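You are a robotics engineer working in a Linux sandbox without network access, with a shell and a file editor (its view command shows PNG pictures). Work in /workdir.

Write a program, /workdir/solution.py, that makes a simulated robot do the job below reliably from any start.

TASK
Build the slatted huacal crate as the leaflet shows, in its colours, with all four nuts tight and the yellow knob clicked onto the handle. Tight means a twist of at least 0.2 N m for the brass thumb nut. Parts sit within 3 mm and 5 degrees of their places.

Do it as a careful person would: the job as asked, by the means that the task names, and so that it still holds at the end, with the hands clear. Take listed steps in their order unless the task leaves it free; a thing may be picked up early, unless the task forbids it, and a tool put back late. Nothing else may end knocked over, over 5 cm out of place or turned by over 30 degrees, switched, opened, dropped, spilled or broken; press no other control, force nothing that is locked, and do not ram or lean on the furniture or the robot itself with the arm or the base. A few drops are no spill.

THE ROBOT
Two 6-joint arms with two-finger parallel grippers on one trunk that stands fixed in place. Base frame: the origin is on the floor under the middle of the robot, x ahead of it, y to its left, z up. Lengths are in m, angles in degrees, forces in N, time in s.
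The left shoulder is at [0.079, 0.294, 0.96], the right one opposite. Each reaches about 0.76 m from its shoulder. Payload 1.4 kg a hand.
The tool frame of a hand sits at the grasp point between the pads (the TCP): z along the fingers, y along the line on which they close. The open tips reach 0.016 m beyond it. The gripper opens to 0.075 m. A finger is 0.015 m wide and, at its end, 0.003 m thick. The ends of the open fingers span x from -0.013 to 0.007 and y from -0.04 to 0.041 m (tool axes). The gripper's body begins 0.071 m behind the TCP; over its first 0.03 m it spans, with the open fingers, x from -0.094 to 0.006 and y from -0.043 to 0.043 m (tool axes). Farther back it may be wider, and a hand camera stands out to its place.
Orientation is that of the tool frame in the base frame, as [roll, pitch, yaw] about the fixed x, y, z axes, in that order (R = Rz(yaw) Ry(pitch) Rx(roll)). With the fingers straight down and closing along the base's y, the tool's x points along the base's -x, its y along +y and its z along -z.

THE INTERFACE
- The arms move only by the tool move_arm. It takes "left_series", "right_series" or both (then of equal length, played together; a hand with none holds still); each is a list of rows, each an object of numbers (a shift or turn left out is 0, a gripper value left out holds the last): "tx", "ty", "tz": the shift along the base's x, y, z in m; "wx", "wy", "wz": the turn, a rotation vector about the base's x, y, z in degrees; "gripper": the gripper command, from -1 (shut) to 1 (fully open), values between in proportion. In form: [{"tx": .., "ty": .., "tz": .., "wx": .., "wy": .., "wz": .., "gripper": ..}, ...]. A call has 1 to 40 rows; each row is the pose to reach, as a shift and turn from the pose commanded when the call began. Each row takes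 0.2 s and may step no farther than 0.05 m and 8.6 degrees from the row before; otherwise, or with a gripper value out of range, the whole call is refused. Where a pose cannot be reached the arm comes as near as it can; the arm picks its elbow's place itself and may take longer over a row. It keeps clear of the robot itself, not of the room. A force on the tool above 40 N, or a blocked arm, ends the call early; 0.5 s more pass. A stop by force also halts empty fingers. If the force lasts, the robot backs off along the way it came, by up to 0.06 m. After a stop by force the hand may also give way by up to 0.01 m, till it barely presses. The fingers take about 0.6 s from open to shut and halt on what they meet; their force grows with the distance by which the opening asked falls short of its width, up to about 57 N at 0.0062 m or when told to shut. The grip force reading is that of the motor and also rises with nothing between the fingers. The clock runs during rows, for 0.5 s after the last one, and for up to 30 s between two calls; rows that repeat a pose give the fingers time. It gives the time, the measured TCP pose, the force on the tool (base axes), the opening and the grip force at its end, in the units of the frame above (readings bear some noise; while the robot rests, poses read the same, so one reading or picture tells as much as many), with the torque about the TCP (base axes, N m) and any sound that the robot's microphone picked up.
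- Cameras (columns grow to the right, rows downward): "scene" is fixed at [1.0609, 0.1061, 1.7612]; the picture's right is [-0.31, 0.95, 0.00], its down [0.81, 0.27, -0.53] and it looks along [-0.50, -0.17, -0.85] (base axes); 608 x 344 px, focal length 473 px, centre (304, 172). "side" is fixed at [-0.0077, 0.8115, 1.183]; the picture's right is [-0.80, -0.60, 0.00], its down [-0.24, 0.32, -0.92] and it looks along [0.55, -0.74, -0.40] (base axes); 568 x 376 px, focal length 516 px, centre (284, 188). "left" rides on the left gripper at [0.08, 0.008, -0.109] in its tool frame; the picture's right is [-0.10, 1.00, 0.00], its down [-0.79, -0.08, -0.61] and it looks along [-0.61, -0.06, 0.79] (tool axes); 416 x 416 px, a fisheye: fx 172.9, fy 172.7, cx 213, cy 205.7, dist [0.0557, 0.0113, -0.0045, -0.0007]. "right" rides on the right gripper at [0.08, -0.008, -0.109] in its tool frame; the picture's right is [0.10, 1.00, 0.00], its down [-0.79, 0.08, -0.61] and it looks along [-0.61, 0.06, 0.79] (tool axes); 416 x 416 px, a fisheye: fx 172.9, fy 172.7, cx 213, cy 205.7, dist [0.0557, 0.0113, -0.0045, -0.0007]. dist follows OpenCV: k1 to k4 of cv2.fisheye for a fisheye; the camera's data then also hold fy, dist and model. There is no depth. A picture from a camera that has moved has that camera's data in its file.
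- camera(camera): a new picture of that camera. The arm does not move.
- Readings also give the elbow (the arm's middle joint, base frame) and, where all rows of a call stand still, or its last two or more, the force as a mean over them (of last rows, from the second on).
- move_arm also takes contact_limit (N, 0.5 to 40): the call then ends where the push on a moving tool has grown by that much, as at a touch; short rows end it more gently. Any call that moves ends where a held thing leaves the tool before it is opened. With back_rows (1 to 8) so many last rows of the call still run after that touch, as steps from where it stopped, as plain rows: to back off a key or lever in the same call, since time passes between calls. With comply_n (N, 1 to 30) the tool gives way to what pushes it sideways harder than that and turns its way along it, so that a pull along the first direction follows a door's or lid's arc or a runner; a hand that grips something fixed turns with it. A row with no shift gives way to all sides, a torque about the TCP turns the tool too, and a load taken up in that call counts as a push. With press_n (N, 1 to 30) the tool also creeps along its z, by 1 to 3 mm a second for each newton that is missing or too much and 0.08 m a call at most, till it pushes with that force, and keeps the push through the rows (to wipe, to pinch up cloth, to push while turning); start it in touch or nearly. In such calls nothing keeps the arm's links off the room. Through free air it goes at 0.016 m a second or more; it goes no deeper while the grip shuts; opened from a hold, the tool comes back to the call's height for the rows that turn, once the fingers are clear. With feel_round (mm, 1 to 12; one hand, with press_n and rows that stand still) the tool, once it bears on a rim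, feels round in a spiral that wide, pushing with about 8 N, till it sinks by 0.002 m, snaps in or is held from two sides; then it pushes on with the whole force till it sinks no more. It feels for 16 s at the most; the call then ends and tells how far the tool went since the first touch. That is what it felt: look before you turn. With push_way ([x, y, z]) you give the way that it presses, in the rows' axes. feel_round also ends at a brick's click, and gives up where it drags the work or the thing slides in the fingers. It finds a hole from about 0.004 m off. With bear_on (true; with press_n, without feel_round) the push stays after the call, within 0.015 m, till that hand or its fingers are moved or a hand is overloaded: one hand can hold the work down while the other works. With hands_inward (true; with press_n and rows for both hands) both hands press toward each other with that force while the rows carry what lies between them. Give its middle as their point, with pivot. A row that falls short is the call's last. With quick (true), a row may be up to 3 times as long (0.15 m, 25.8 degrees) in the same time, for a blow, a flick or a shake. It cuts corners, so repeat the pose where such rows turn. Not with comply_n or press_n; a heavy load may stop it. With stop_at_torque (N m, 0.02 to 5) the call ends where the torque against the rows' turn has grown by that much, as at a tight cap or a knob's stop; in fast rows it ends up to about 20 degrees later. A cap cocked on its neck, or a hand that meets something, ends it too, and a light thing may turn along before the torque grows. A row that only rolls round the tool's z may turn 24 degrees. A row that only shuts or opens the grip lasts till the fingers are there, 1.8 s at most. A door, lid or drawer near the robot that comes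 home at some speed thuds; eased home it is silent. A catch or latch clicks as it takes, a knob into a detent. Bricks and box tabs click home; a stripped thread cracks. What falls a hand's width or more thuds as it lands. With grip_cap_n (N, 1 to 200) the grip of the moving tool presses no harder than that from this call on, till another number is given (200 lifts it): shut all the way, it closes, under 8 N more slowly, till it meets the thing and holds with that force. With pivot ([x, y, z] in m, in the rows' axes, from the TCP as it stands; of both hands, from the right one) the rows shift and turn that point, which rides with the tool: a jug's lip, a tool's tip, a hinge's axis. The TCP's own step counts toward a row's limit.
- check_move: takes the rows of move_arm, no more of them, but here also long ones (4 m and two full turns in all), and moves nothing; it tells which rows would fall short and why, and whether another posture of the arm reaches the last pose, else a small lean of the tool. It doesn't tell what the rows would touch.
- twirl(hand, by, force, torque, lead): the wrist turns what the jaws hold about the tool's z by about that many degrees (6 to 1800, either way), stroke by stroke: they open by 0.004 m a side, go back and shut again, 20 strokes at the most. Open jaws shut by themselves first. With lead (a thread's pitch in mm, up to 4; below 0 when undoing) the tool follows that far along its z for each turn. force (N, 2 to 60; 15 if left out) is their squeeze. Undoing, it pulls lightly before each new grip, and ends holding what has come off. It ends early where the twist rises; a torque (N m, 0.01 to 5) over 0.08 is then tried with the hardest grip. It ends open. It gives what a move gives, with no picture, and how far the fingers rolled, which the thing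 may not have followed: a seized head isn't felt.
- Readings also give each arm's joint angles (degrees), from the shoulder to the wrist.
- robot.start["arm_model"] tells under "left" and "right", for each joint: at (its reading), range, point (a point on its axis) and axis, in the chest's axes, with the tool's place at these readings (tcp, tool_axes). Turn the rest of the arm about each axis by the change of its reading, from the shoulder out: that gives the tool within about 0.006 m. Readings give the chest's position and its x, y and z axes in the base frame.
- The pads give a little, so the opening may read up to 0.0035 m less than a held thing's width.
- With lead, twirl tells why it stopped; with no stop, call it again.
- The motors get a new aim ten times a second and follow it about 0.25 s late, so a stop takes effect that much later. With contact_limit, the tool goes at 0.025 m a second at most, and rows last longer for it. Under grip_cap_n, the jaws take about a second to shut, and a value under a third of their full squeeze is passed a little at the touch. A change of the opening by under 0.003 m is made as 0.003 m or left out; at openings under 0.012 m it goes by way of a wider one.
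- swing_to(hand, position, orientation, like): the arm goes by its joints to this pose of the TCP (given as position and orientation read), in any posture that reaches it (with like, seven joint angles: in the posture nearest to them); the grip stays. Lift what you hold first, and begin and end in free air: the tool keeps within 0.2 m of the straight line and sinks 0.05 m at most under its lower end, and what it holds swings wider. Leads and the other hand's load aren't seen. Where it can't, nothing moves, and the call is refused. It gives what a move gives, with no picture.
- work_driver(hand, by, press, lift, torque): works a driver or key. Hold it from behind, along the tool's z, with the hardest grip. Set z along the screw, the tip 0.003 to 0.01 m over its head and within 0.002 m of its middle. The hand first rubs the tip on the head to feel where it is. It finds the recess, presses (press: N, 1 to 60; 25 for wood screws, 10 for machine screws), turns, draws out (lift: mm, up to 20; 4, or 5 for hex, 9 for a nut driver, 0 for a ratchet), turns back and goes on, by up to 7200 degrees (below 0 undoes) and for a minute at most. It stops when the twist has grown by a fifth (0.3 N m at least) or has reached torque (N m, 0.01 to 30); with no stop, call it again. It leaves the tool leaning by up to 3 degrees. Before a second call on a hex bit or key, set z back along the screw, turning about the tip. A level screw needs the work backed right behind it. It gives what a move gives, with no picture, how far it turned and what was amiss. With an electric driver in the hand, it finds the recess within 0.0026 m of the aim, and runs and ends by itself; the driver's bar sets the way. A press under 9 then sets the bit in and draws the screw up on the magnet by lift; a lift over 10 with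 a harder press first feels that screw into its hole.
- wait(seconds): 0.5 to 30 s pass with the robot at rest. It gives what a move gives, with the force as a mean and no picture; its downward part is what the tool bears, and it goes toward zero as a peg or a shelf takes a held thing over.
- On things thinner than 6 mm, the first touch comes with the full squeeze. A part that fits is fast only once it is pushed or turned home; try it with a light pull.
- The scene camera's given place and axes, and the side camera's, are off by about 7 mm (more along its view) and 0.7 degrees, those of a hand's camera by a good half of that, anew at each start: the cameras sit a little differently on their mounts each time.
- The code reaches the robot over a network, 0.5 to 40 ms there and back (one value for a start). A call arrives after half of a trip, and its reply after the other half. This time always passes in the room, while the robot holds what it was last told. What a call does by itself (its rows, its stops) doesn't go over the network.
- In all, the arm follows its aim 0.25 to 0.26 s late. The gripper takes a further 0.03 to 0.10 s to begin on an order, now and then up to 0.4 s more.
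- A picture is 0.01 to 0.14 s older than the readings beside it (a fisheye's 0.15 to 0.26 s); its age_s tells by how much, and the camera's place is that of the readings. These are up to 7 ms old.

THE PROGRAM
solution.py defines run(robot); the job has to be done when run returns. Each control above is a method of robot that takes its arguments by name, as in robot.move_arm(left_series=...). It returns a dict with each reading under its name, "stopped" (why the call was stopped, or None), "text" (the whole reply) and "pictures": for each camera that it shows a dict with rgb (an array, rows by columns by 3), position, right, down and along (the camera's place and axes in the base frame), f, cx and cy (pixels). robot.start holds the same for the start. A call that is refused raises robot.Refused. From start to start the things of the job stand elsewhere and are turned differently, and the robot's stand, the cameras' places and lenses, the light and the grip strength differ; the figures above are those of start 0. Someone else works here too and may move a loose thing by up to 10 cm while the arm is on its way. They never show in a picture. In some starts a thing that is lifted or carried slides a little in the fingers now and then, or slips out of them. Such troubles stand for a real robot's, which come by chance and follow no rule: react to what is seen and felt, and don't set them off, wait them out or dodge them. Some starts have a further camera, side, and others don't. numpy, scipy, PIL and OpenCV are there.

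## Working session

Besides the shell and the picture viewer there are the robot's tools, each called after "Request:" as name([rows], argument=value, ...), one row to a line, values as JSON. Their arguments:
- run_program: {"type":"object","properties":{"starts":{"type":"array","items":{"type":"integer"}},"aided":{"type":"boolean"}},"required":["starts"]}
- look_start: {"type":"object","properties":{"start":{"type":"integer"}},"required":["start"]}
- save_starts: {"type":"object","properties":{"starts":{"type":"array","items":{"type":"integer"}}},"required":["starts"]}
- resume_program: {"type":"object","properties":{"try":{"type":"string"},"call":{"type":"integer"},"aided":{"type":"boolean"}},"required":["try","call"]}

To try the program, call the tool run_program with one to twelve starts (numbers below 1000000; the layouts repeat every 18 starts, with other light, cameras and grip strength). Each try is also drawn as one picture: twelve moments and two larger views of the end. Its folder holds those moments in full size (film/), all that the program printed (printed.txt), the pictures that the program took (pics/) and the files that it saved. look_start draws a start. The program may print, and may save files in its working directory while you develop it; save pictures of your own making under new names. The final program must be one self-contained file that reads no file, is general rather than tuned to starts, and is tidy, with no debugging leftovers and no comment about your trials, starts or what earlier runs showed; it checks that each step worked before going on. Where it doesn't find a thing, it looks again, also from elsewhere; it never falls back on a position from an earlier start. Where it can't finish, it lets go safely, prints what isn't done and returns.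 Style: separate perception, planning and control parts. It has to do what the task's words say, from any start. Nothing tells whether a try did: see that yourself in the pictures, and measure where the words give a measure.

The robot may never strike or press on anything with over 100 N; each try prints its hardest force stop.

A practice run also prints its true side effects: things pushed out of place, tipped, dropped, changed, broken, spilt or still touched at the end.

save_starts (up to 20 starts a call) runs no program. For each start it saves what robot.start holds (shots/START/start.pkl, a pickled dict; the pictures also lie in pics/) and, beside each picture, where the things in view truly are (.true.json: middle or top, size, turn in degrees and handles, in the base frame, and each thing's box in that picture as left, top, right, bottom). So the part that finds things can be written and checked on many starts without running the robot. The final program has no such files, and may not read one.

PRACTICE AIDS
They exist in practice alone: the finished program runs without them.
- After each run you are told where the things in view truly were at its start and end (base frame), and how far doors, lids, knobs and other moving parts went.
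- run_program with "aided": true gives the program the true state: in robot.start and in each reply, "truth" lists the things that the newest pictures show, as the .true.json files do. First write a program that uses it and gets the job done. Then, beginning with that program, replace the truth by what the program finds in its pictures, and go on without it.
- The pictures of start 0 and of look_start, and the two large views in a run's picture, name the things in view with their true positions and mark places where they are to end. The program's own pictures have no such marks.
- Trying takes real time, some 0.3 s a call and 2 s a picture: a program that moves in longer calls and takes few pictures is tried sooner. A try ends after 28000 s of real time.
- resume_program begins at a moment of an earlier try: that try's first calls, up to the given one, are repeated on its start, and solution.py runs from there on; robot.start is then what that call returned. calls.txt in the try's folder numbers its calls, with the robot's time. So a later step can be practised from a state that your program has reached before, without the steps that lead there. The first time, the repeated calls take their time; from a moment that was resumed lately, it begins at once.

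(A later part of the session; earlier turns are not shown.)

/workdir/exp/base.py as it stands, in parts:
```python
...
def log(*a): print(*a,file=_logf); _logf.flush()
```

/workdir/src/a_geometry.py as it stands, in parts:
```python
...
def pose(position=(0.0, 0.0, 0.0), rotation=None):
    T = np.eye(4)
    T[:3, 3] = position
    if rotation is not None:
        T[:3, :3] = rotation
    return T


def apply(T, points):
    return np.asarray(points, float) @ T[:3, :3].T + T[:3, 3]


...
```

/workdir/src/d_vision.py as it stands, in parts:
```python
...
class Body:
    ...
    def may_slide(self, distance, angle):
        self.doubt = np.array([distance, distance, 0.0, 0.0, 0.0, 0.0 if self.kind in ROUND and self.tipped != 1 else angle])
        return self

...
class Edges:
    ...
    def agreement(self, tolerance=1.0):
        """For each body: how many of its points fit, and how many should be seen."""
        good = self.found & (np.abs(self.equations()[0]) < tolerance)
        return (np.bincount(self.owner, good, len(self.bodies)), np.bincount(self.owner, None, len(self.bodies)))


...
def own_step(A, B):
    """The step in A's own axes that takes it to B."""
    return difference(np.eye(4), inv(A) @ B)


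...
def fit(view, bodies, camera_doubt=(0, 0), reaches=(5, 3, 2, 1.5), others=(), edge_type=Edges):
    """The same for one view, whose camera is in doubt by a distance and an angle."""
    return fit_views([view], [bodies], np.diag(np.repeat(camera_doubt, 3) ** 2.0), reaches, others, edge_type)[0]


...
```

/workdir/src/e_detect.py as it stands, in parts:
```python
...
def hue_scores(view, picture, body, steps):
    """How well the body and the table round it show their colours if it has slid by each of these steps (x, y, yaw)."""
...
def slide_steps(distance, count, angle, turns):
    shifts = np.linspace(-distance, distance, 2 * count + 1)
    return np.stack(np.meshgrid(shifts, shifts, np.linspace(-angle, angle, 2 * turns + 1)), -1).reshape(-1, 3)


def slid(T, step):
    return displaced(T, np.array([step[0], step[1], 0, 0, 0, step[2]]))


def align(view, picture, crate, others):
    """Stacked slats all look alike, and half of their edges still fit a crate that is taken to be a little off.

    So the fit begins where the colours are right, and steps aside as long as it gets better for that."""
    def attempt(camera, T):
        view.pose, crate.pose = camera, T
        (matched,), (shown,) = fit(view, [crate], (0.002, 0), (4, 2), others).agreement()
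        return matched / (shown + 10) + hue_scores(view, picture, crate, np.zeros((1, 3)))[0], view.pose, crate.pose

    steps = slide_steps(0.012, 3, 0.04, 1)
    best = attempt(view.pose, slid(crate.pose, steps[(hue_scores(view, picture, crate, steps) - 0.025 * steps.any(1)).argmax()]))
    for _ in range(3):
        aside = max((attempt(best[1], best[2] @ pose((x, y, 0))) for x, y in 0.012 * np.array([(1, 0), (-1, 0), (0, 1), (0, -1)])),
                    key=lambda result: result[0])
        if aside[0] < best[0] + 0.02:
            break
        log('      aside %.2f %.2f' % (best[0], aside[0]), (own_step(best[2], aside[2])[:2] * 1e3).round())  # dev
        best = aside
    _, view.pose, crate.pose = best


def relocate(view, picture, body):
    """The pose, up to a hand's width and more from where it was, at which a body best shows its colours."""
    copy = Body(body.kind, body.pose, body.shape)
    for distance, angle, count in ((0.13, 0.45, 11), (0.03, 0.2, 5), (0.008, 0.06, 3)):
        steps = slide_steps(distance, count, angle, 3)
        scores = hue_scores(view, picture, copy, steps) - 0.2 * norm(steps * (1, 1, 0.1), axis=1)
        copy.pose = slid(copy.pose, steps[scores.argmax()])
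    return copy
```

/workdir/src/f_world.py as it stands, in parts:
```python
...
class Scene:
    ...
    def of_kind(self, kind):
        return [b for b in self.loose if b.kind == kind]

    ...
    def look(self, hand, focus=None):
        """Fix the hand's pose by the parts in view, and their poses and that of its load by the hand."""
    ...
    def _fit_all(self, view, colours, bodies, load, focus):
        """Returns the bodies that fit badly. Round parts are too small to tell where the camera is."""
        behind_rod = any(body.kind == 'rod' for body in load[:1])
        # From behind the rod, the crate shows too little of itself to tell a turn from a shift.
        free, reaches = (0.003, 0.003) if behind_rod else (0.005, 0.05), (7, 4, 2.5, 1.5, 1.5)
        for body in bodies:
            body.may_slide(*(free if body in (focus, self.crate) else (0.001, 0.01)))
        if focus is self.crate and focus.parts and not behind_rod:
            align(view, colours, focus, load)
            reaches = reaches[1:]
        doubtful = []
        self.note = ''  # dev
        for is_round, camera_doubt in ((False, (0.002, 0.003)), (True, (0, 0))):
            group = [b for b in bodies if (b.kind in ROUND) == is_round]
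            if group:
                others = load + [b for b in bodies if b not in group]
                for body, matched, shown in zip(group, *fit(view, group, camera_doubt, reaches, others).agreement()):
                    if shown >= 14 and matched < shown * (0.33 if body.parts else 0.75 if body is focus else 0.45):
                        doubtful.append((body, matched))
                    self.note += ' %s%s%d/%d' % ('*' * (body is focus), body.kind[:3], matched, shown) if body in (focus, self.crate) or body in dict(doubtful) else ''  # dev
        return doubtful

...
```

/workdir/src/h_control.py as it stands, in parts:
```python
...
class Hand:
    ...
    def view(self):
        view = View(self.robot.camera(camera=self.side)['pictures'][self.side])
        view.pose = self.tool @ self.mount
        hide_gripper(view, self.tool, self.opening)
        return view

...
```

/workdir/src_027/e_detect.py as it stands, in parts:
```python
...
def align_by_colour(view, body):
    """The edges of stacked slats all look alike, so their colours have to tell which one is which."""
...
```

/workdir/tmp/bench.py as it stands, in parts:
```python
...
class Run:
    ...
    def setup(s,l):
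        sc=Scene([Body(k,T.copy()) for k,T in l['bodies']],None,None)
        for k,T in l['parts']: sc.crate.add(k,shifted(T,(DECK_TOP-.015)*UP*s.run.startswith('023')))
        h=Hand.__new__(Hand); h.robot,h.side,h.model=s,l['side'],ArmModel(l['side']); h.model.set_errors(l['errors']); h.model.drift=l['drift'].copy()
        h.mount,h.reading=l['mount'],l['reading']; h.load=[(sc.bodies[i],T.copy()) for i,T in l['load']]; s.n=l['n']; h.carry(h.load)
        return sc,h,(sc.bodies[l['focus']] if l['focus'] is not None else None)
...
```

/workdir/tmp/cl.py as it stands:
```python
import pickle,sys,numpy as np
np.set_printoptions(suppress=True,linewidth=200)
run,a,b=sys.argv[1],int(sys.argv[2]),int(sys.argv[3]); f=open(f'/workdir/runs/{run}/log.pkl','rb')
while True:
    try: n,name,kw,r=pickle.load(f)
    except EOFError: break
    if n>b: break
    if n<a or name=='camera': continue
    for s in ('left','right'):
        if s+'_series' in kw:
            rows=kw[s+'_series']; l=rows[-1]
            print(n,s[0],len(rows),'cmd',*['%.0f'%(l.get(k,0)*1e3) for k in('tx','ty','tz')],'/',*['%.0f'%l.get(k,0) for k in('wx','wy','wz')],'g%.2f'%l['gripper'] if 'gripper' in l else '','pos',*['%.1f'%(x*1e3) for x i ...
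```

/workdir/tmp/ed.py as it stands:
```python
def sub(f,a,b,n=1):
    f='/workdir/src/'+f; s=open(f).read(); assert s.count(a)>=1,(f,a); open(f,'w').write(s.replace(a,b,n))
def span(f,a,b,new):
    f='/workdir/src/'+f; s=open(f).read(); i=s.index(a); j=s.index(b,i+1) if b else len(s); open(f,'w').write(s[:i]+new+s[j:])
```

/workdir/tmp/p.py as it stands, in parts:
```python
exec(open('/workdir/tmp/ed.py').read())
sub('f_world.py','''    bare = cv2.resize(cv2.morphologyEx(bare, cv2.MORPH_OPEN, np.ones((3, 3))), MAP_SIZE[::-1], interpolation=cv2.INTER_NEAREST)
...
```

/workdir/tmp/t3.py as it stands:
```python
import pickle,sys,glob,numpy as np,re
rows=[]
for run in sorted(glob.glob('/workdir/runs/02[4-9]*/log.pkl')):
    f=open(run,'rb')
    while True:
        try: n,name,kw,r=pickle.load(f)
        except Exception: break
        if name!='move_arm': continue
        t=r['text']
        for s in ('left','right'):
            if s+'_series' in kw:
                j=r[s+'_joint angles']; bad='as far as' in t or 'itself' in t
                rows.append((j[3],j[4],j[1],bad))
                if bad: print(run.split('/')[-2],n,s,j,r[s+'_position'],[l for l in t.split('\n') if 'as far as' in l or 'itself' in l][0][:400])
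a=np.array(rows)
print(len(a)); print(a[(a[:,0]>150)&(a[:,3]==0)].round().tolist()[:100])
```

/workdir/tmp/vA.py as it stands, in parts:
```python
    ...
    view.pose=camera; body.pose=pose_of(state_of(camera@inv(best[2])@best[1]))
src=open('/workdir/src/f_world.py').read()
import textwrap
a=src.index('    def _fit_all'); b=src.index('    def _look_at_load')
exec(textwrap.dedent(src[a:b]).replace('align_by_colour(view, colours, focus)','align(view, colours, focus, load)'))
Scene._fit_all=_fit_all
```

```bash
cd /workdir; sed -i 's#runs/02\[4-9\]\*#runs/030*#' tmp/t3.py; python3 tmp/t3.py | cut -c1-600 | head -12; python3 tmp/cl.py 030_start61 1371 1397 | cut -c1-200; cat tmp/w3.py; python3 tmp/w3.py 030_start61 2 80,60,340,330 3 1373 1375 1385 1388 1391 1404
```

```text
030_start57 1378 left [69.1, 55.8, 0.0, 33.9, 88.0, 111.3, -95.7] [0.3313, -0.1275, 0.9565] left hand out of reach, approached as far as the arm can: row 19 (row 19: joint 4 at its end (1 is at the shoulder); short by 0.009 m and 2.0 degrees)
030_start64 1665 right [-29.5, 30.1, 0.0, 114.0, 65.0, 43.4, -117.4] [0.3302, -0.3447, 0.826] right hand out of reach, approached as far as the arm can: row 16 (row 16: joint 6 at its end (1 is at the shoulder); short by 0.003 m and 2.0 degrees)
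030_start64 1756 right [44.8, 40.3, 0.0, 73.6, 79.7, 117.2, 116.3] [0.3738, -0.046, 0.8794] right hand out of reach, approached as far as the arm can: row 2 (row 2: joint 6 at its end (1 is at the shoulder); short by 0.004 m and 5.0 degrees)
030_start64 1758 right [44.8, 40.6, 0.0, 73.0, 80.3, 119.1, 117.4] [0.3787, -0.0495, 0.8816] right hand out of reach, approached as far as the arm can: row 1 (row 1: joint 6 at its end (1 is at the shoulder); short by 0.006 m and 1.0 degrees)
030_start64 1760 right [45.8, 40.7, 0.0, 66.2, 87.6, 118.8, 113.5] [0.3716, -0.0435, 0.9106] right hand out of reach, approached as far as the arm can: row 2 (row 2: joint 4 at its end (1 is at the shoulder); short by 0.004 m and 6.0 degrees)
030_start64 1761 right [46.3, 38.0, 0.0, 71.3, 87.6, 116.9, 93.6] [0.3387, -0.061, 0.9107] right hand out of reach, approached as far as the arm can: row 7 (row 7: joint 4 at its end (1 is at the shoulder); short by 0.004 m and 6.0 degrees)
030_start64 1762 right [46.6, 36.2, 0.0, 76.0, 87.8, 114.7, 74.4] [0.31, -0.0801, 0.9121] right hand out of reach, approached as far as the arm can: row 7 (row 7: joint 4 at its end (1 is at the shoulder); short by 0.003 m and 4.0 degrees)
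030_start64 1763 right [46.6, 34.6, 0.0, 79.8, 87.6, 112.2, 58.2] [0.2904, -0.0974, 0.915] right hand out of reach, approached as far as the arm can: row 7 (row 7: joint 4 at its end (1 is at the shoulder); short by 0.002 m and 4.0 degrees)
030_start64 1764 right [46.6, 33.7, 0.0, 82.7, 87.7, 109.8, 42.1] [0.2766, -0.1128, 0.9185] right hand out of reach, approached as far as the arm can: row 7 (row 7: joint 4 at its end (1 is at the shoulder); short by 0.004 m and 4.0 degrees)
030_start64 1765 right [46.1, 33.1, 0.0, 85.1, 87.6, 106.9, 26.1] [0.2681, -0.127, 0.9206] right hand out of reach, approached as far as the arm can: row 5 (row 5: joint 4 at its end (1 is at the shoulder); short by 0.006 m and 8.0 degrees)
030_start71 1573 right [26.9, 51.3, 0.0, 35.5, 87.8, 91.0, 7.7] [0.457, -0.0954, 0.9555] right hand out of reach, approached as far as the arm can: row 4 (row 4: joint 4 at its end (1 is at the shoulder); short by 0.01 m and 4.0 degrees)
14797
1371 r 20 cmd 0 -143 25 / -9 -2 -84 g0.07 pos 402.5 -229.0 924.5 yaw 137.7 F -2 -0 -1 T 0.0 -0.02 0.04 w 39.4 
1372 r 10 cmd -3 -62 -120 / -6 -8 -31 g0.07 pos 399.8 -292.8 806.6 yaw 104.8 F -0 -0 0 T 0.01 0.01 -0.04 w 39.4 
1374 r 3 cmd -1 -2 -26 / -1 0 -0  pos 398.0 -294.6 781.2 yaw 104.5 F -1 -0 1 T -0.01 0.0 0.04 w 39.4 
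1376 r 2 cmd 0 3 -3 / -0 0 0  pos 397.0 -293.0 777.6 yaw 105.2 F 1 -0 -0 T 0.01 0.05 0.0 w 39.4 
1377 r 2 cmd 1 1 -0 / -0 0 0  pos 397.0 -291.8 777.2 yaw 105.3 F 0 -1 -0 T 0.03 0.02 0.03 w 39.4 
1378 r 4 cmd 2 -4 -15 / -0 0 -0  pos 399.2 -293.4 763.2 yaw 105.4 F 0 0 0 T 0.01 -0.01 -0.01 w 39.4 
1379 r 2 cmd 0 -2 -3 / 0 -0 0  pos 400.7 -295.4 761.6 yaw 105.3 F -0 0 1 T -0.03 -0.02 -0.04 w 39.4 
1380 r 2 cmd -1 -1 -1 / 0 -0 0  pos 400.8 -295.6 760.0 yaw 105.3 F -1 0 0 T 0.0 -0.01 0.01 w 39.4 
1381 r 1 cmd 0 0 0 / 0 0 0 g-1.00 pos 399.7 -296.1 758.4 yaw 105.3 F 1 0 -0 T -0.02 -0.02 -0.03 w 0.0 
1382 r 2 cmd 0 0 0 / 0 0 0  pos 399.7 -296.1 758.4 yaw 105.3 F 0 0 0 T -0.01 0.0 -0.02 w 0.0 
1383 r 1 cmd 0 0 0 / 0 0 0 g0.07 pos 399.6 -296.0 758.4 yaw 105.3 F -1 0 0 T 0.01 0.03 0.0 w 40.0 
1384 r 4 cmd -4 12 42 / -0 0 -0  pos 393.7 -287.2 796.4 yaw 105.6 F 1 -0 -2 T -0.02 0.0 -0.02 w 40.0 
1386 r 4 cmd -4 11 42 / -0 0 -0  pos 390.8 -275.5 837.7 yaw 106.0 F 0 -1 0 T -0.03 -0.01 0.0 w 40.0 
1387 r 2 cmd 7 -13 -34 / 0 -1 -0 g0.07 pos 400.2 -286.8 811.0 yaw 104.4 F -1 0 0 T -0.05 0.02 0.01 w 40.0 
1389 r 3 cmd -0 -10 -29 / -0 0 0  pos 400.3 -296.8 782.3 yaw 104.6 F -0 -0 0 T 0.01 0.01 -0.01 w 40.0 
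1390 r 2 cmd -1 -0 -2 / 0 0 0  pos 399.3 -297.0 780.2 yaw 105.2 F -0 0 1 T -0.01 0.0 -0.02 w 40.0 
1392 r 2 cmd 3 -12 -2 / 0 0 -0  pos 401.0 -309.8 777.3 yaw 105.3 F 0 0 -0 T -0.02 0.0 -0.04 w 40.0 
1393 r 2 cmd 1 0 0 / 0 -0 -0  pos 401.5 -309.5 777.3 yaw 105.3 F 1 1 0 T 0.0 0.01 -0.01 w 40.0 
1394 r 4 cmd 1 -4 -15 / 0 -0 -0  pos 404.8 -314.8 763.1 yaw 105.2 F -1 -1 -0 T -0.02 -0.01 0.02 w 40.0 
1395 r 2 cmd -1 0 -2 / 0 -0 0  pos 405.0 -314.8 760.4 yaw 105.2 F 0 -1 1 T 0.0 0.02 -0.01 w 40.0 
1396 r 2 cmd -1 0 0 / 0 -0 0  pos 400.8 -315.4 756.9 yaw 105.2 F 1 1 -0 T 0.0 0.0 0.01 w 40.0 
1397 r 1 cmd 0 0 0 / 0 0 0 g-1.00 pos 400.1 -315.2 756.2 yaw 105.2 F 1 0 0 T -0.04 -0.04 0.01 w 22.6 
exec(open('/workdir/tmp/dev.py').read())
def pics(run,ns):
    out={}; f=open(f'/workdir/runs/{run}/log.pkl','rb')
    while len(out)<len(ns):
        n,name,kw,r=pickle.load(f)
        if n in ns: out[n]=cv2.imdecode(list(r['pictures'].values())[0]['png'],1)
    return [out[n] for n in ns]
if __name__=='__main__':
    run=sys.argv[1]; s=float(sys.argv[2]); box=[int(x) for x in sys.argv[3].split(',')]; ns=[int(x) for x in sys.argv[5:]]
    ims=[]
    for n,im in zip(ns,pics(run,ns)):
        im=cv2.resize(im[box[1]:box[3],box[0]:box[2],::-1],None,fx=s,fy=s,interpolation=cv2.INTER_CUBIC); cv2.putText(im,str(n),(3,14),0,.5,(0,255,255),1); ims.append(im)
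    mont(ims,'/workdir/tmp/a.png',int(sys.argv[4]),1)
```

View /workdir/tmp/a.png

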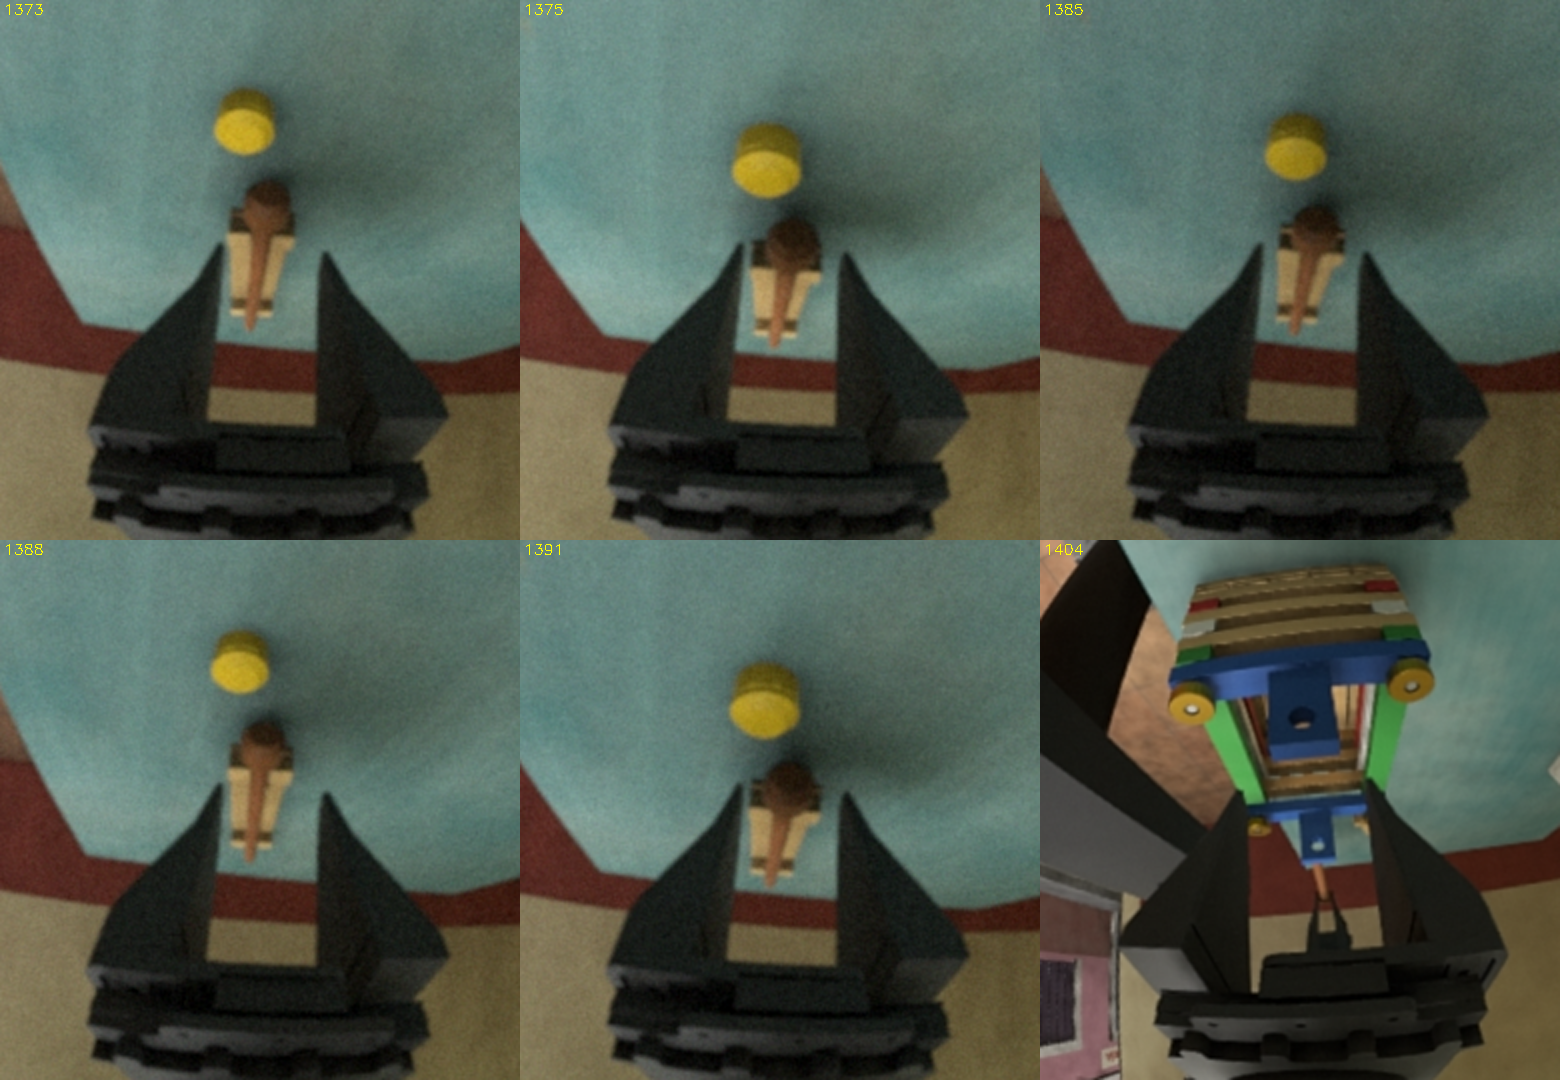

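```bash
cd /workdir; cat > tmp/c5.py <<'E'
exec(open('/workdir/tmp/cb.py').read())
ims=[]
for s in (54,56,57,59,61,62,65,70,71):
    R=Run(f'030_start{s}'); L=R.looks
    for i,l in enumerate(L):
        if l['focus'] is not None and l['bodies'][l['focus']][0]=='rod' and 'after' in l:
            sc,h,f=R.setup(l); T0=f.pose.copy(); v=sc.look(h,f); T1=f.pose.copy(); out=[]
            rest=sc.of_kind('rest')
            for d in np.arange(-.024,.025,.008):
                f.pose=T1@pose((d,0,0)); f.may_slide(.005,.05)
                (m,),(n,)=fit(v,[f],(0,0),(4,2),[b for b in sc.bodies if b is not f]).agreement(); out.append('%d:%d/%d'%(round(own_step(T1,f.pose)[0]*1e3),m,n))
            print(s,l['n'],'moved %.1f'%(own_step(T0,T1)[0]*1e3),'on rest %.1f'%(apply(inv(T1),rest[0].position)[0]*1e3),' '.join(out))
E
python3 tmp/c5.py
```

```text
54 1389 moved -6.5 on rest 7.0 -24:51/113 -15:54/113 -7:58/111 0:62/111 10:61/113 11:61/114 21:52/116
54 1391 moved 8.0 on rest -1.3 -28:46/101 -16:49/102 0:52/103 0:60/106 0:61/109 15:45/108 18:41/107
56 1425 moved 0.4 on rest -2.8 -20:46/100 -11:59/97 -11:60/98 0:62/100 0:63/105 19:45/105 19:42/103
56 1427 moved -0.2 on rest -2.8 -26:42/97 -16:46/96 0:55/97 0:59/99 0:60/100 15:35/100 21:35/101
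57 1312 moved 4.5 on rest -3.6 -19:49/113 -11:60/110 -10:64/110 0:74/112 0:73/113 17:56/115 20:55/115
57 1314 moved 0.4 on rest -4.0 -22:52/102 -15:57/104 0:74/104 0:81/108 0:80/107 15:61/107 19:54/106
59 1298 moved 3.6 on rest -2.5 -19:61/110 -11:75/107 -10:76/106 0:89/106 0:87/109 19:65/110 21:67/107
59 1300 moved 1.0 on rest -3.5 -22:59/103 -16:64/104 0:74/104 0:78/107 0:77/108 15:66/109 21:57/107
61 1373 moved -6.3 on rest 6.2 -23:51/107 -14:56/110 -7:64/111 0:75/111 11:76/112 12:79/114 19:63/114
61 1375 moved -3.4 on rest 9.7 -22:46/100 -15:50/98 -9:58/101 0:63/104 12:73/105 13:74/105 26:59/102
61 1385 moved 4.9 on rest 4.6 -18:50/104 -16:50/103 -11:58/106 0:72/107 12:84/109 13:82/109 24:60/108
61 1388 moved 1.2 on rest 3.5 -21:49/103 -11:56/107 -2:68/106 0:73/107 10:75/108 11:79/114 27:67/116
61 1391 moved 11.3 on rest -7.6 -26:55/98 -16:66/101 0:69/101 0:76/106 0:71/103 14:58/103 22:49/104
62 1238 moved 4.2 on rest -3.1 -17:61/106 -11:68/101 -10:72/104 0:82/103 4:71/107 20:70/108 21:66/107
62 1240 moved -0.2 on rest -3.0 -24:52/98 -18:58/98 0:72/98 0:76/99 0:77/102 16:64/99 26:61/99
65 1492 moved 4.6 on rest -3.1 -19:57/107 -11:65/106 -10:67/106 0:83/107 0:82/110 12:62/109 21:61/109
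65 1495 moved 0.4 on rest -3.6 -25:54/100 -14:64/102 0:78/103 0:81/104 0:80/106 15:60/104 19:61/106
70 1322 moved -5.3 on rest 7.3 -23:45/111 -9:54/109 -7:59/108 0:66/109 9:67/108 10:67/111 28:59/111
70 1324 moved 9.2 on rest -2.4 -24:43/101 -13:48/98 0:67/98 0:71/100 1:65/101 16:46/102 23:43/103
71 1366 moved 0.0 on rest -4.0 -20:53/116 -13:58/108 -11:66/111 0:63/112 5:59/115 20:54/116 22:55/115
71 1369 moved 0.1 on rest -4.1 -24:49/101 -17:54/103 0:63/103 0:66/106 0:68/108 15:59/108 19:57/107
```

```bash
cd /workdir; python3 - <<'E'
exec(open('/workdir/tmp/ed.py').read())
span('e_detect.py','def align(','def relocate(','''def align_by_colour(view, picture, crate):
    """The edges of stacked slats all look alike, so their colours have to tell which one is which."""
    steps = slide_steps(0.012, 3, 0.04, 1)
    crate.pose = slid(crate.pose, steps[(hue_scores(view, picture, crate, steps) - 0.025 * steps.any(1)).argmax()])


def fit_aside(view, picture, body, others):
    """Long edges still fit a body that has slid along them, so the fit is tried to each side as long as that gets better."""
    def attempt(camera, T):
        view.pose, body.pose = camera, T
        (matched,), (shown,) = fit(view, [body], (0.002, 0), (4, 2), others).agreement()
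        colours = hue_scores(view, picture, body, np.zeros((1, 3)))[0] if body.parts else 0
        return matched / (shown + 10) + colours, view.pose, body.pose

    best, ways = attempt(view.pose, body.pose), 0.012 * np.vstack([np.eye(3)[:2], -np.eye(3)[:2]])
    for _ in range(3):
        aside = max((attempt(best[1], best[2] @ pose(way)) for way in ways), key=lambda result: result[0])
        if aside[0] < best[0] + 0.02:
            break
        log('      aside %.2f %.2f' % (best[0], aside[0]), (own_step(best[2], aside[2])[:2] * 1e3).round())  # dev
        best = aside
    _, view.pose, body.pose = best


''')
sub('f_world.py','''            align(view, colours, focus, load)
            reaches = reaches[1:]
''','''            align_by_colour(view, colours, focus)
            fit_aside(view, colours, focus, load)
            reaches = reaches[1:]
        elif focus in bodies and focus.kind == 'rod':
            fit_aside(view, colours, focus, [b for b in bodies if b is not focus])
            reaches = reaches[1:]
''')
E
python3 tmp/c5.py
```

```text
54 1389 moved 3.2 on rest -2.9 -23:53/112 -11:60/109 -11:63/112 0:60/112 4:57/116 18:55/115 22:54/115
54 1391 moved 8.2 on rest -1.3 -28:47/102 -16:48/102 0:53/104 0:60/106 0:62/109 15:45/108 18:41/107
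56 1425 moved 0.4 on rest -2.8 -19:45/98 -11:57/95 -11:58/96 0:62/98 0:61/103 18:42/102 19:39/101
56 1427 moved -0.2 on rest -2.8 -23:44/97 -16:46/96 0:55/97 0:58/99 0:60/100 15:38/100 21:35/101
57 1312 moved 4.8 on rest -3.8 -19:50/113 -11:61/110 -10:64/110 0:76/112 0:74/114 17:54/115 21:54/115
57 1314 moved 0.5 on rest -4.1 -22:51/102 -15:57/104 0:74/104 0:81/108 0:78/106 15:61/107 19:56/106
59 1298 moved 3.7 on rest -2.5 -19:60/110 -10:74/107 -10:75/106 0:88/105 0:85/109 19:65/109 21:67/107
59 1300 moved 1.0 on rest -3.5 -22:59/103 -16:64/104 0:74/105 0:78/107 0:77/108 15:66/109 19:60/107
61 1373 moved 4.4 on rest -4.3 -23:59/111 -11:74/110 -11:76/111 0:79/113 1:79/115 19:63/115 20:61/115
61 1375 moved 10.1 on rest -3.6 -22:58/100 -14:65/105 -11:65/103 0:72/106 1:73/107 16:63/105 17:57/104
61 1385 moved 17.9 on rest -8.3 -24:54/104 -13:69/104 -6:66/105 0:81/111 0:81/109 14:60/110 21:58/110
61 1388 moved 1.3 on rest 3.4 -21:49/103 -11:56/108 -2:68/107 0:73/107 10:76/109 11:80/113 27:66/116
61 1391 moved 11.8 on rest -8.1 -26:55/99 -16:65/101 -1:69/101 0:75/105 1:68/104 14:59/103 22:50/104
62 1238 moved 4.3 on rest -3.2 -17:61/106 -11:69/101 -10:71/104 0:81/104 4:71/108 20:69/108 22:67/107
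62 1240 moved -0.1 on rest -3.0 -24:52/98 -18:58/98 0:72/98 0:75/99 0:75/102 16:64/99 25:60/99
65 1492 moved 4.7 on rest -3.2 -19:58/107 -11:65/106 -10:67/106 0:83/107 0:82/110 12:61/109 21:61/109
65 1495 moved 0.5 on rest -3.6 -23:57/101 -14:65/103 0:78/103 0:82/105 0:80/106 15:61/105 18:62/107
70 1322 moved -5.4 on rest 7.4 -23:45/111 -9:53/109 -7:59/108 0:66/109 9:67/108 11:67/111 28:57/112
70 1324 moved 10.1 on rest -3.0 -24:41/100 -14:51/98 0:69/100 0:71/100 0:68/101 15:46/102 20:43/103
71 1366 moved 0.0 on rest -3.9 -20:53/116 -12:60/108 -11:66/111 0:63/112 5:59/115 20:55/116 22:53/116
71 1369 moved 0.2 on rest -4.1 -23:49/101 -17:54/103 0:63/103 0:66/107 0:68/108 15:59/108 18:55/107
```

```bash
cd /workdir; grep -n "SETBACK\|^pick\|^put\|^nut\|^inspect\|lost\|^thread\|^drag\|^run down\|^tighten" runs/030_start64/dev.txt | sed -n '28,120p' | cut -c1-210; sed -n 1,46p src/g_plan.py
```

```text
228:thread left white [0.    0.062 0.058] t 583.5
244:pick left white [0.432 0.273 0.74 ] grasp 0.005 18.0 True t 610.7
249:thread left white [ 0.    -0.062  0.058] t 624.5
282:pick right short [ 0.551 -0.113  0.74 ] grasp 0.014 18.0 True t 570.4
287:thread right short [-0.095  0.     0.072] t 693.6
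293:SETBACK 480 the floor part is not where it was
295:put right short [ 0.24  -0.08   0.742] 90.0
301:pick right short [ 0.243 -0.08   0.74 ] grasp 0.0 18.0 True t 712.7
306:thread right short [-0.095  0.     0.072] t 724.4
329:pick right short [ 0.682 -0.371  0.74 ] grasp 0.0 39.0 True t 764.0
334:thread right short [0.095 0.    0.072] t 779.9
352:pick left green [0.43  0.336 0.74 ] grasp 0.005 18.0 True t 677.1
357:thread left green [0.    0.062 0.086] t 829.2
373:pick left green [0.478 0.589 0.74 ] grasp 0.005 18.0 True t 855.7
378:thread left green [ 0.    -0.062  0.086] t 872.3
394:pick right blue [ 0.324 -0.316  0.74 ] grasp 0.0 18.0 True t 817.0
399:thread right blue [-0.095  0.     0.1  ] t 916.4
428:pick right blue [ 0.356 -0.183  0.74 ] grasp 0.0 32.0 True t 959.6
433:thread right blue [0.095 0.    0.1  ] t 976.1
461:pick right nut [ 0.341 -0.26   0.74 ] grasp 0.0 18.0 True t 1024.7
466:nut right [-0.095 -0.062  0.114] 53 t 1040.8
548:SETBACK 907 a nut would not go on its post
550:nut right [-0.095 -0.062  0.114] 53 t 1343.5
638:SETBACK 1101 a nut would not go on its post
640:nut right [-0.095 -0.062  0.114] 53 t 1653.0
668:run down right [-0.095 -0.062  0.114]
695:pick left nut [0.282 0.254 0.74 ] grasp 0.0 18.0 True t 904.7
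700:nut left [0.095 0.062 0.114] 52 t 1947.0
701:SETBACK 1269 the left arm was stopped: stopped in row 8 (left hand): the held thing left the tool; the commanded pose is now the measured one
702:  lost nut
707:pick left nut [0.257 0.191 0.74 ] grasp 0.0 32.0 True t 1953.3
712:nut left [0.095 0.062 0.114] 48 t 1972.0
734:run down left [0.095 0.062 0.114]
738:SETBACK 1328 a nut is not where it should be
740:inspect nut [0.2791 0.1394 0.74  ] left
745:pick left nut [0.345 0.407 0.74 ] grasp 0.0 45.0 True t 2054.8
750:put left nut [0.398 0.307 0.747] -165.0
752:inspect nut [0.3989 0.3089 0.74  ] left
756:inspect nut [0.2239 0.0421 0.74  ] left
760:pick right nut [0.222 0.052 0.74 ] grasp 0.0 45.0 True t 1931.8
765:put right nut [ 0.403 -0.246  0.753] 30.0
767:SETBACK 1377 the right arm was stopped: stopped in row 2 (right hand): the arm was blocked (forearm on something outside); the commanded pose is now the measured one
769:put right nut [ 0.44 -0.2   0.74] -105.0
771:inspect nut [ 0.4408 -0.2015  0.74  ] right
775:pick left nut [0.404 0.297 0.74 ] grasp 0.0 45.0 True t 2103.0
780:put left nut [0.402 0.307 0.753] 165.0
782:SETBACK 1407 the left arm was stopped: stopped in row 2 (left hand): the arm was blocked (forearm on something outside); the commanded pose is now the measured one
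784:put left nut [0.42 0.28 0.74] -120.0
787:inspect nut [0.4218 0.2797 0.74  ] left
791:pick left nut [0.426 0.279 0.74 ] grasp 0.0 45.0 True t 2194.4
796:put left nut [0.398 0.293 0.753] -15.0
798:inspect nut [0.3974 0.2914 0.74  ] left
802:pick left nut [0.409 0.317 0.74 ] grasp 0.0 18.0 True t 2224.9
807:nut left [0.095 0.062 0.114] 52 t 2239.9
827:run down left [0.095 0.062 0.114]
851:pick right nut [ 0.438 -0.2    0.74 ] grasp 0.0 45.0 True t 2155.1
856:put right nut [ 0.423 -0.246  0.753] 30.0
858:SETBACK 1577 the right arm was stopped: stopped in row 3 (right hand): the arm was blocked (forearm on something outside); the commanded pose is now the measured one
860:put right nut [ 0.48  -0.2    0.741] -105.0
861:SETBACK 1579 the right arm was stopped: stopped in row 8 (right hand): the held thing left the tool; the commanded pose is now the measured one
862:  lost nut
867:pick right nut [ 0.446 -0.198  0.74 ] grasp 0.0 45.0 True t 2474.5
872:put right nut [ 0.423 -0.246  0.753] 30.0
874:SETBACK 1601 the right arm was stopped: stopped in row 7 (right hand): the arm was blocked (forearm on something outside); the commanded pose is now the measured one
876:put right nut [ 0.48  -0.16   0.741] -15.0
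878:inspect nut [ 0.4816 -0.1595  0.74  ] right
883:pick right nut [ 0.482 -0.164  0.74 ] grasp 0.0 45.0 True t 2516.5
888:put right nut [ 0.46  -0.267  0.753] 0.0
889:SETBACK 1624 the right arm was stopped: stopped in row 8 (right hand): the held thing left the tool; the commanded pose is now the measured one
890:  lost nut
894:pick right nut [ 0.459 -0.197  0.74 ] grasp 0.0 45.0 True t 2538.3
899:put right nut [ 0.34  -0.273  0.753] 180.0
902:inspect nut [ 0.339  -0.2718  0.74  ] right
907:pick right nut [ 0.34  -0.281  0.74 ] grasp 0.0 32.0 True t 2573.2
913:put right nut [ 0.363 -0.314  0.746] 150.0
914:SETBACK 1665 the right arm was stopped: out of reach
916:put right nut [ 0.34 -0.34  0.74] 15.0
918:inspect nut [ 0.3414 -0.3412  0.74  ] right
922:pick right nut [ 0.342 -0.34   0.74 ] grasp 0.0 18.0 True t 2618.3
927:put right nut [ 0.36 -0.34  0.74] 0.0
929:inspect nut [ 0.3611 -0.3393  0.74  ] right
933:pick right nut [ 0.362 -0.338  0.74 ] grasp 0.0 32.0 True t 2648.2
938:put right nut [ 0.363 -0.346  0.746] 30.0
940:inspect nut [ 0.3636 -0.3472  0.74  ] right
944:pick right nut [ 0.358 -0.335  0.74 ] grasp 0.0 18.0 True t 2685.6
949:nut right [-0.095  0.062  0.114] 53 t 2703.3
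965:SETBACK 1758 the right arm was stopped: out of reach
967:run down right [-0.095  0.062  0.114]
968:SETBACK 1760 the right arm was stopped: out of reach
970:run down right [-0.095  0.062  0.114]
971:SETBACK 1761 the right arm was stopped: out of reach
973:run down right [-0.095  0.062  0.114]
974:SETBACK 1762 the right arm was stopped: out of reach


# --------------------------------------------------------------------------------------
# Planning: room for the hand
# --------------------------------------------------------------------------------------

JOINT_MARGIN, WELL_BENT = math.radians(5), math.radians(38)
CLEARANCES = ((0.002, 0.0), (0.006, 0.004), (0.014, 0.012))
SHOULDER_BAR = ((0.0, -0.46), (0.168, 0.46), 0.87)
HOVER = 0.045


class Setback(Exception):
    """A step didn't go as planned. Looking again and planning anew may mend it."""


def spread(a, b, spacing):
    a, b = np.asarray(a, float), np.asarray(b, float)
    return np.linspace(a, b, 1 + math.ceil(norm(b - a) / spacing))


@functools.lru_cache(None)
def hand_points(opening):
    """Points on the underside of the hand, and which of the clearances each one needs."""
    finger = np.array([(7, 23, -60), (7, 11, -26), (7, 6.3, -14), (7, 2.8, 6), (7, 1, 14), (4.5, 0.5, 16), (-5, 0.5, 16),
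                       (-14, 2.8, 6), (-31, 6.3, -14), (-41, 11, -26), (-56, 19, -44), (-94, 23, -56)]) / 1000
    outer = np.vstack([spread(a, b, 0.005) for a, b in zip(finger, finger[1:])])
    points = fingers(np.vstack([spread(p * (1, 0, 1), p, 0.007) for p in outer]), opening)
    for y in np.linspace(-0.045, 0.045, 10):
        points += [spread((-0.094, y, -0.06), (0.008, y, -0.06), 0.009), spread((0.008, y, -0.06), (0.008, y, -0.087), 0.009)]
    for a in np.linspace(-1.6, 1.6, 9):
        x, y = 0.029 * math.cos(a) - 0.044, 0.029 * math.sin(a)
        points.append(spread((x, y, -0.09), (x, y, -0.2), 0.01))
    for y in (-0.008, 0.008):
        points.append(spread((-0.015, 0, -0.107), (0.075, y, -0.107), 0.007))
        points.append(np.mgrid[-1:2, -1:2, -1:2].reshape(3, -1).T * 0.011 @ rot_y(-0.66).T + (0.086, y, -0.117))
    points = np.vstack(points)
    return points, (points[:, 2] < -0.012).astype(int)


def outline_points(shape):
    """Points along all edges of a shape and under its cylinders."""
    below = [spread(c - half * axis, c + half * axis, 0.006) - r * UP * (1 - abs(axis[2])) for c, axis, r, half, *_ in shape.cylinders]
    return np.vstack([shape.edges[::2, :3], *below])
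```

```bash
cd /workdir; cat src/b_kinematics.py; grep -n "def righting_takers" -B30 -A62 src/g_plan.py | sed -n 1,140p
```

```text
# --------------------------------------------------------------------------------------
# Kinematics
# --------------------------------------------------------------------------------------

class Chain:
    """Closed-form kinematics of one arm. Angles: swing, shoulder, elbow, wrist, side, roll."""

    OFFSET, UPPER, FORE_X, FORE_Z, WRIST, TOOL_X, TOOL_Z = 0.02, 0.264, 0.245, 0.06, 0.074, 0.044, 0.1663

    def __init__(self, sign):
        """Swung far inward, the arm would meet the trunk."""
        self.base = np.array([0.06, 0.3 * sign, 0.96])
        self.low = np.radians([-108 + 32 * sign, -35, 28, -88, -88, -118])
        self.high = np.radians([108 + 32 * sign, 118, 175, 88, 88, 118])

    def frames(self, q):
        """Points on the six axes, the axes, and the tool's pose."""
        R = rot_z(q[0])
        points, axes = [self.base], [UP]
        p = self.base + R[:, 0] * self.OFFSET
        for angle, link in ((q[1], (0, 0, self.UPPER)), (q[2] - math.pi / 2, (self.FORE_X, 0, self.FORE_Z)),
                            (q[3] - math.pi / 2, (0, 0, -self.WRIST))):
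            points.append(p)
            axes.append(R[:, 1])
            R = R @ rot_y(angle)
            p = p + R @ link
        points += [p, p]
        axes.append(-R[:, 0])
        R = R @ rot_x(-q[4])
        axes.append(-R[:, 2])
        R = R @ rot_z(-q[5]) @ np.diag([-1.0, 1.0, -1.0])
        return np.array(points), np.array(axes), pose(p + R @ (self.TOOL_X, 0, self.TOOL_Z), R)

    def forward(self, q):
        return self.frames(q)[2]

    def inverse(self, T, or_stretched=False):
        """Joint angles for poses (..., 4, 4), elbow up. Where the arm is too short: NaN, or those of the stretched arm."""
        x, z = T[..., :3, 0], T[..., :3, 2]
        w = T[..., :3, 3] - self.TOOL_X * x - self.TOOL_Z * z - self.base
        swing = np.arctan2(w[..., 1], w[..., 0])
        c, s = np.cos(swing), np.sin(swing)
        z_out, z_side, z_up = z[..., 0] * c + z[..., 1] * s, z[..., 1] * c - z[..., 0] * s, z[..., 2]
        pitch = np.arctan2(-z_out, -z_up)
        side = -np.arcsin(np.clip(z_side, -1, 1))
        hinge = np.stack([np.cos(pitch) * c, np.cos(pitch) * s, -np.sin(pitch)], -1)
        roll = np.arctan2((hinge * T[..., :3, 1]).sum(-1), -(hinge * x).sum(-1))
        out = np.hypot(w[..., 0], w[..., 1]) - self.OFFSET + self.WRIST * np.sin(pitch)
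        up = w[..., 2] + self.WRIST * np.cos(pitch)
        fore = math.hypot(self.FORE_X, self.FORE_Z)
        straightness = (out ** 2 + up ** 2 - self.UPPER ** 2 - fore ** 2) / (2 * self.UPPER * fore)
        with np.errstate(invalid='ignore'):
            bend = np.arccos(np.minimum(straightness, 0.9999) if or_stretched else straightness)
        shoulder = np.arctan2(out, up) - np.arctan2(fore * np.sin(bend), self.UPPER + fore * np.cos(bend))
        elbow = bend + math.atan2(self.FORE_Z, self.FORE_X)
        return np.stack([swing, shoulder, elbow, wrap(pitch + math.pi - shoulder - elbow), side, roll], -1)

    def margin(self, q):
        """Least distance (radians) of a joint from its end; negative where out of reach."""
        return np.nan_to_num(np.minimum(q - self.low, self.high - q).min(-1), nan=-1.0)


class ArmModel:
    """Where the tool truly is for given joint readings: the chain and its calibration."""

    def __init__(self, side):
        self.sign = 1 if side == 'left' else -1
        self.chain, self.troubles = Chain(self.sign), []
        self.set_errors(np.zeros(12))

    def set_errors(self, errors):
        """A shift and a turn of the arm's base, then the joints' offsets."""
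        self.errors = errors
        self.base = displaced(pose(self.chain.base), errors[:6]) @ pose(-self.chain.base)
        self.drift = np.eye(4)

    def tool(self, q):
        return self.drift @ self.base @ self.chain.forward(q + self.errors[6:])

    def joints(self, T):
        return self.chain.inverse(inv(self.drift @ self.base) @ T) - self.errors[6:]

    def margin(self, T):
        return self.chain.margin(self.joints(T))

    def swing(self, A, B, pace):
        """Poses after A up to B with all joints turning evenly."""
        a, b = self.joints(A), self.joints(B)
        step = difference(A, B)
        n = max(1, math.ceil(max(norm(step[:3]), 0.27 * norm(step[3:]), 0.2 * np.abs(b - a).max()) / pace))
        return np.array([self.tool(a + (b - a) * k / n) for k in range(1, n + 1)])

    def bearing(self, point):
        return math.atan2(point[1] - self.chain.base[1], point[0] - self.chain.base[0])

    def distance(self, point):
        return math.hypot(point[1] - self.chain.base[1], point[0] - self.chain.base[0])
317-        if all(np.isfinite(grasp_costs(h.model, r, (spots[s] @ T)[None], np.array([w]))[0]) for r, h, T, w in needs):
318-            return hand, g, spots[s]
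319-    return None
320-
321-
322-def plan_inspection(scene, hands, body):
323-    """A hand and its pose for a look at a fallen part from close above, or None."""
324-    room, options = Room(scene), []
325-    for hand in hands:
326-        bearing, least = math.degrees(hand.model.bearing(body.position)), 0.055 if body.kind in ROUND else 0.13
327-        for lift, turn, lean in itertools.product((0, 0.03, 0.06, 0.1), (0, 30, -30, 60, -60), (5, 18, 32, 45)):
328-            T = hand_pose(body.position * (1, 1, 0) + (TABLE_Z + least + lift) * UP, bearing + turn, lean)
329-            cost = reach_costs(hand.model, T) + 10 * lift + abs(turn) / 200 + abs(lean - 15) / 100 + hand.model.distance(body.position)
330-            if np.isfinite(cost) and room.fits_hand(T, 0.04, 1):
331-                options.append((cost + (hand.load != []) * 10, hand, T))
332-    return min(options, key=lambda option: option[0])[1:] if options else None
333-
334-
335-def releases(body, grasp, width):
336-    """Poses over a spot in which a fallen part, held like this, is turned so far that it drops on its next side, with costs."""
337-    points, levels = hand_points(round(width + PLAY_NARROW, 3))
338-    is_slat = body.kind in LAYERS[:-1]
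339-    angles = (60, -60, 52, -52) if is_slat else (83, -83, 77, -77) if body.tipped == 2 else (-83, -77, -70)
340-    for angle in angles:
341-        T = tipped_over(body.shape, math.radians(angle))
342-        lift = max(0.0, 0.001 - (apply(T @ grasp, points)[:, 2] - np.array(CLEARANCES)[levels, 1]).min())
343-        if lift < (0.002 if is_slat else 0.005):
344-            yield shifted(T, lift * UP), (90 - abs(angle)) / 15 + 100 * lift
345-
346-
347:def righting_takers(hands, body):
348-    """The hands, tool poses and widths with which a fallen part can be turned."""
349-    grasps = grasps_of(body)
350-    return [(hand, T, width) for hand in hands for T, width in zip(grasps.poses, grasps.widths) if any(releases(body, T, width))]
351-
352-
353-def plan_righting(scene, hands, body, reserved):
354-    """A hand, the fallen part's pose as it is to be taken, a grasp, and its pose when it is let go; or None."""
355-    grasps, room = grasps_of(body), Room(scene, [body])
356-    lying = np.array([body.pose @ pose(rotation=rot_z(a)) for a in np.radians(np.arange(0, 360, 15 if body.tipped == 2 else 360))])
357-    spots = free_spots(scene, body, [body], reserved)
358-    spots = spots[np.argsort(norm(spots[:, :3, 3] - body.position, axis=1))[:6000]]
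359-    options = []
360-    for hand, (g, grasp) in itertools.product(hands, enumerate(grasps.poses)):
361-        costs = grasps.costs[g] + grasp_costs(hand.model, room, lying @ grasp, np.full(len(lying), grasps.widths[g]))
362-        worth = 3 * norm(spots[:, :2, 3] - hand.model.chain.base[:2] - (0.34, 0), axis=1) + norm(spots[:, :3, 3] - body.position, axis=1)
363-        for release, cost in releases(body, grasp, grasps.widths[g]) if np.isfinite(costs.min()) else ():
364-            total = costs.min() + cost + worth + reach_costs(hand.model, spots @ release @ grasp)
365-            options += [(total[s], hand, lying[costs.argmin()], g, spots[s] @ release) for s in np.argsort(total)[:200] if np.isfinite(total[s])]
366-    for _, hand, T, g, goal in sorted(options, key=lambda option: option[0]):
367-        if grasp_costs(hand.model, room, (goal @ grasps.poses[g])[None], grasps.widths[[g]])[0] < np.inf:
368-            return hand, T, g, goal
369-    return None
370-
371-
372-def plan_crate_move(scene, hands, reserved):
373-    """A hand, its grasp on the handle and a pose to the left or right at which the crate is out of the reserved area."""
374-    crate, options = scene.crate, []
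375-    taken = cv2.dilate((height_map(scene.loose) > 0).astype(np.uint8), disc(0.01)) > 0
376-    taken |= scene.clutter | (cv2.dilate(scene.table.astype(np.uint8), disc(0.03)) == 0)
377-    for way in (1, -1):
378-        for shift in np.arange(0.02, 0.4, 0.01):
379-            goal = shifted(crate.pose, (0, way * shift, 0))
380-            under = cells(apply(goal, DECK_OUTLINE))
381-            if taken[under].any():
382-                break
383-            if not reserved[under].any():
384-                for hand, heading, lean in itertools.product(hands, (0, 180), (0, 10, 18)):
385-                    grasp = Grasps.at(0, EYE_HEIGHT - 0.009, heading, lean)
386-                    poses = np.array([crate.pose @ grasp, goal @ grasp])
387-                    options.append((5 * shift + reach_costs(hand.model, np.r_[poses, backed(poses, HOVER)]).max(), hand, grasp, goal))
388-                break
389-    cost, *move = min(options, key=lambda option: option[0], default=[np.inf])
390-    if not np.isfinite(cost):
391-        raise Setback('the crate cannot be moved aside')
392-    return move
393-
394-
395-# --------------------------------------------------------------------------------------
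396-# Planning: dragging things over the table
397-# --------------------------------------------------------------------------------------
398-
399-POST_GRIP_Z = 0.078
400-
401-
402-def dragged(states, handles, shifts, gyration, steps=8):
403-    """States (x, y, yaw) that a thing passes when a point of it is pulled straight and it turns freely about that point."""
404-    x, y, yaw = np.moveaxis(np.asarray(states, float), -1, 0)
405-    r = (handles[..., 0] + 1j * handles[..., 1]) * np.exp(1j * yaw)
406-    point, step = x + 1j * y + r, (shifts[..., 0] + 1j * shifts[..., 1]) / steps
407-    path = []
408-    for _ in range(steps):
409-        turn = (r.conjugate() * step).imag / (gyration ** 2 + np.abs(r) ** 2)
```

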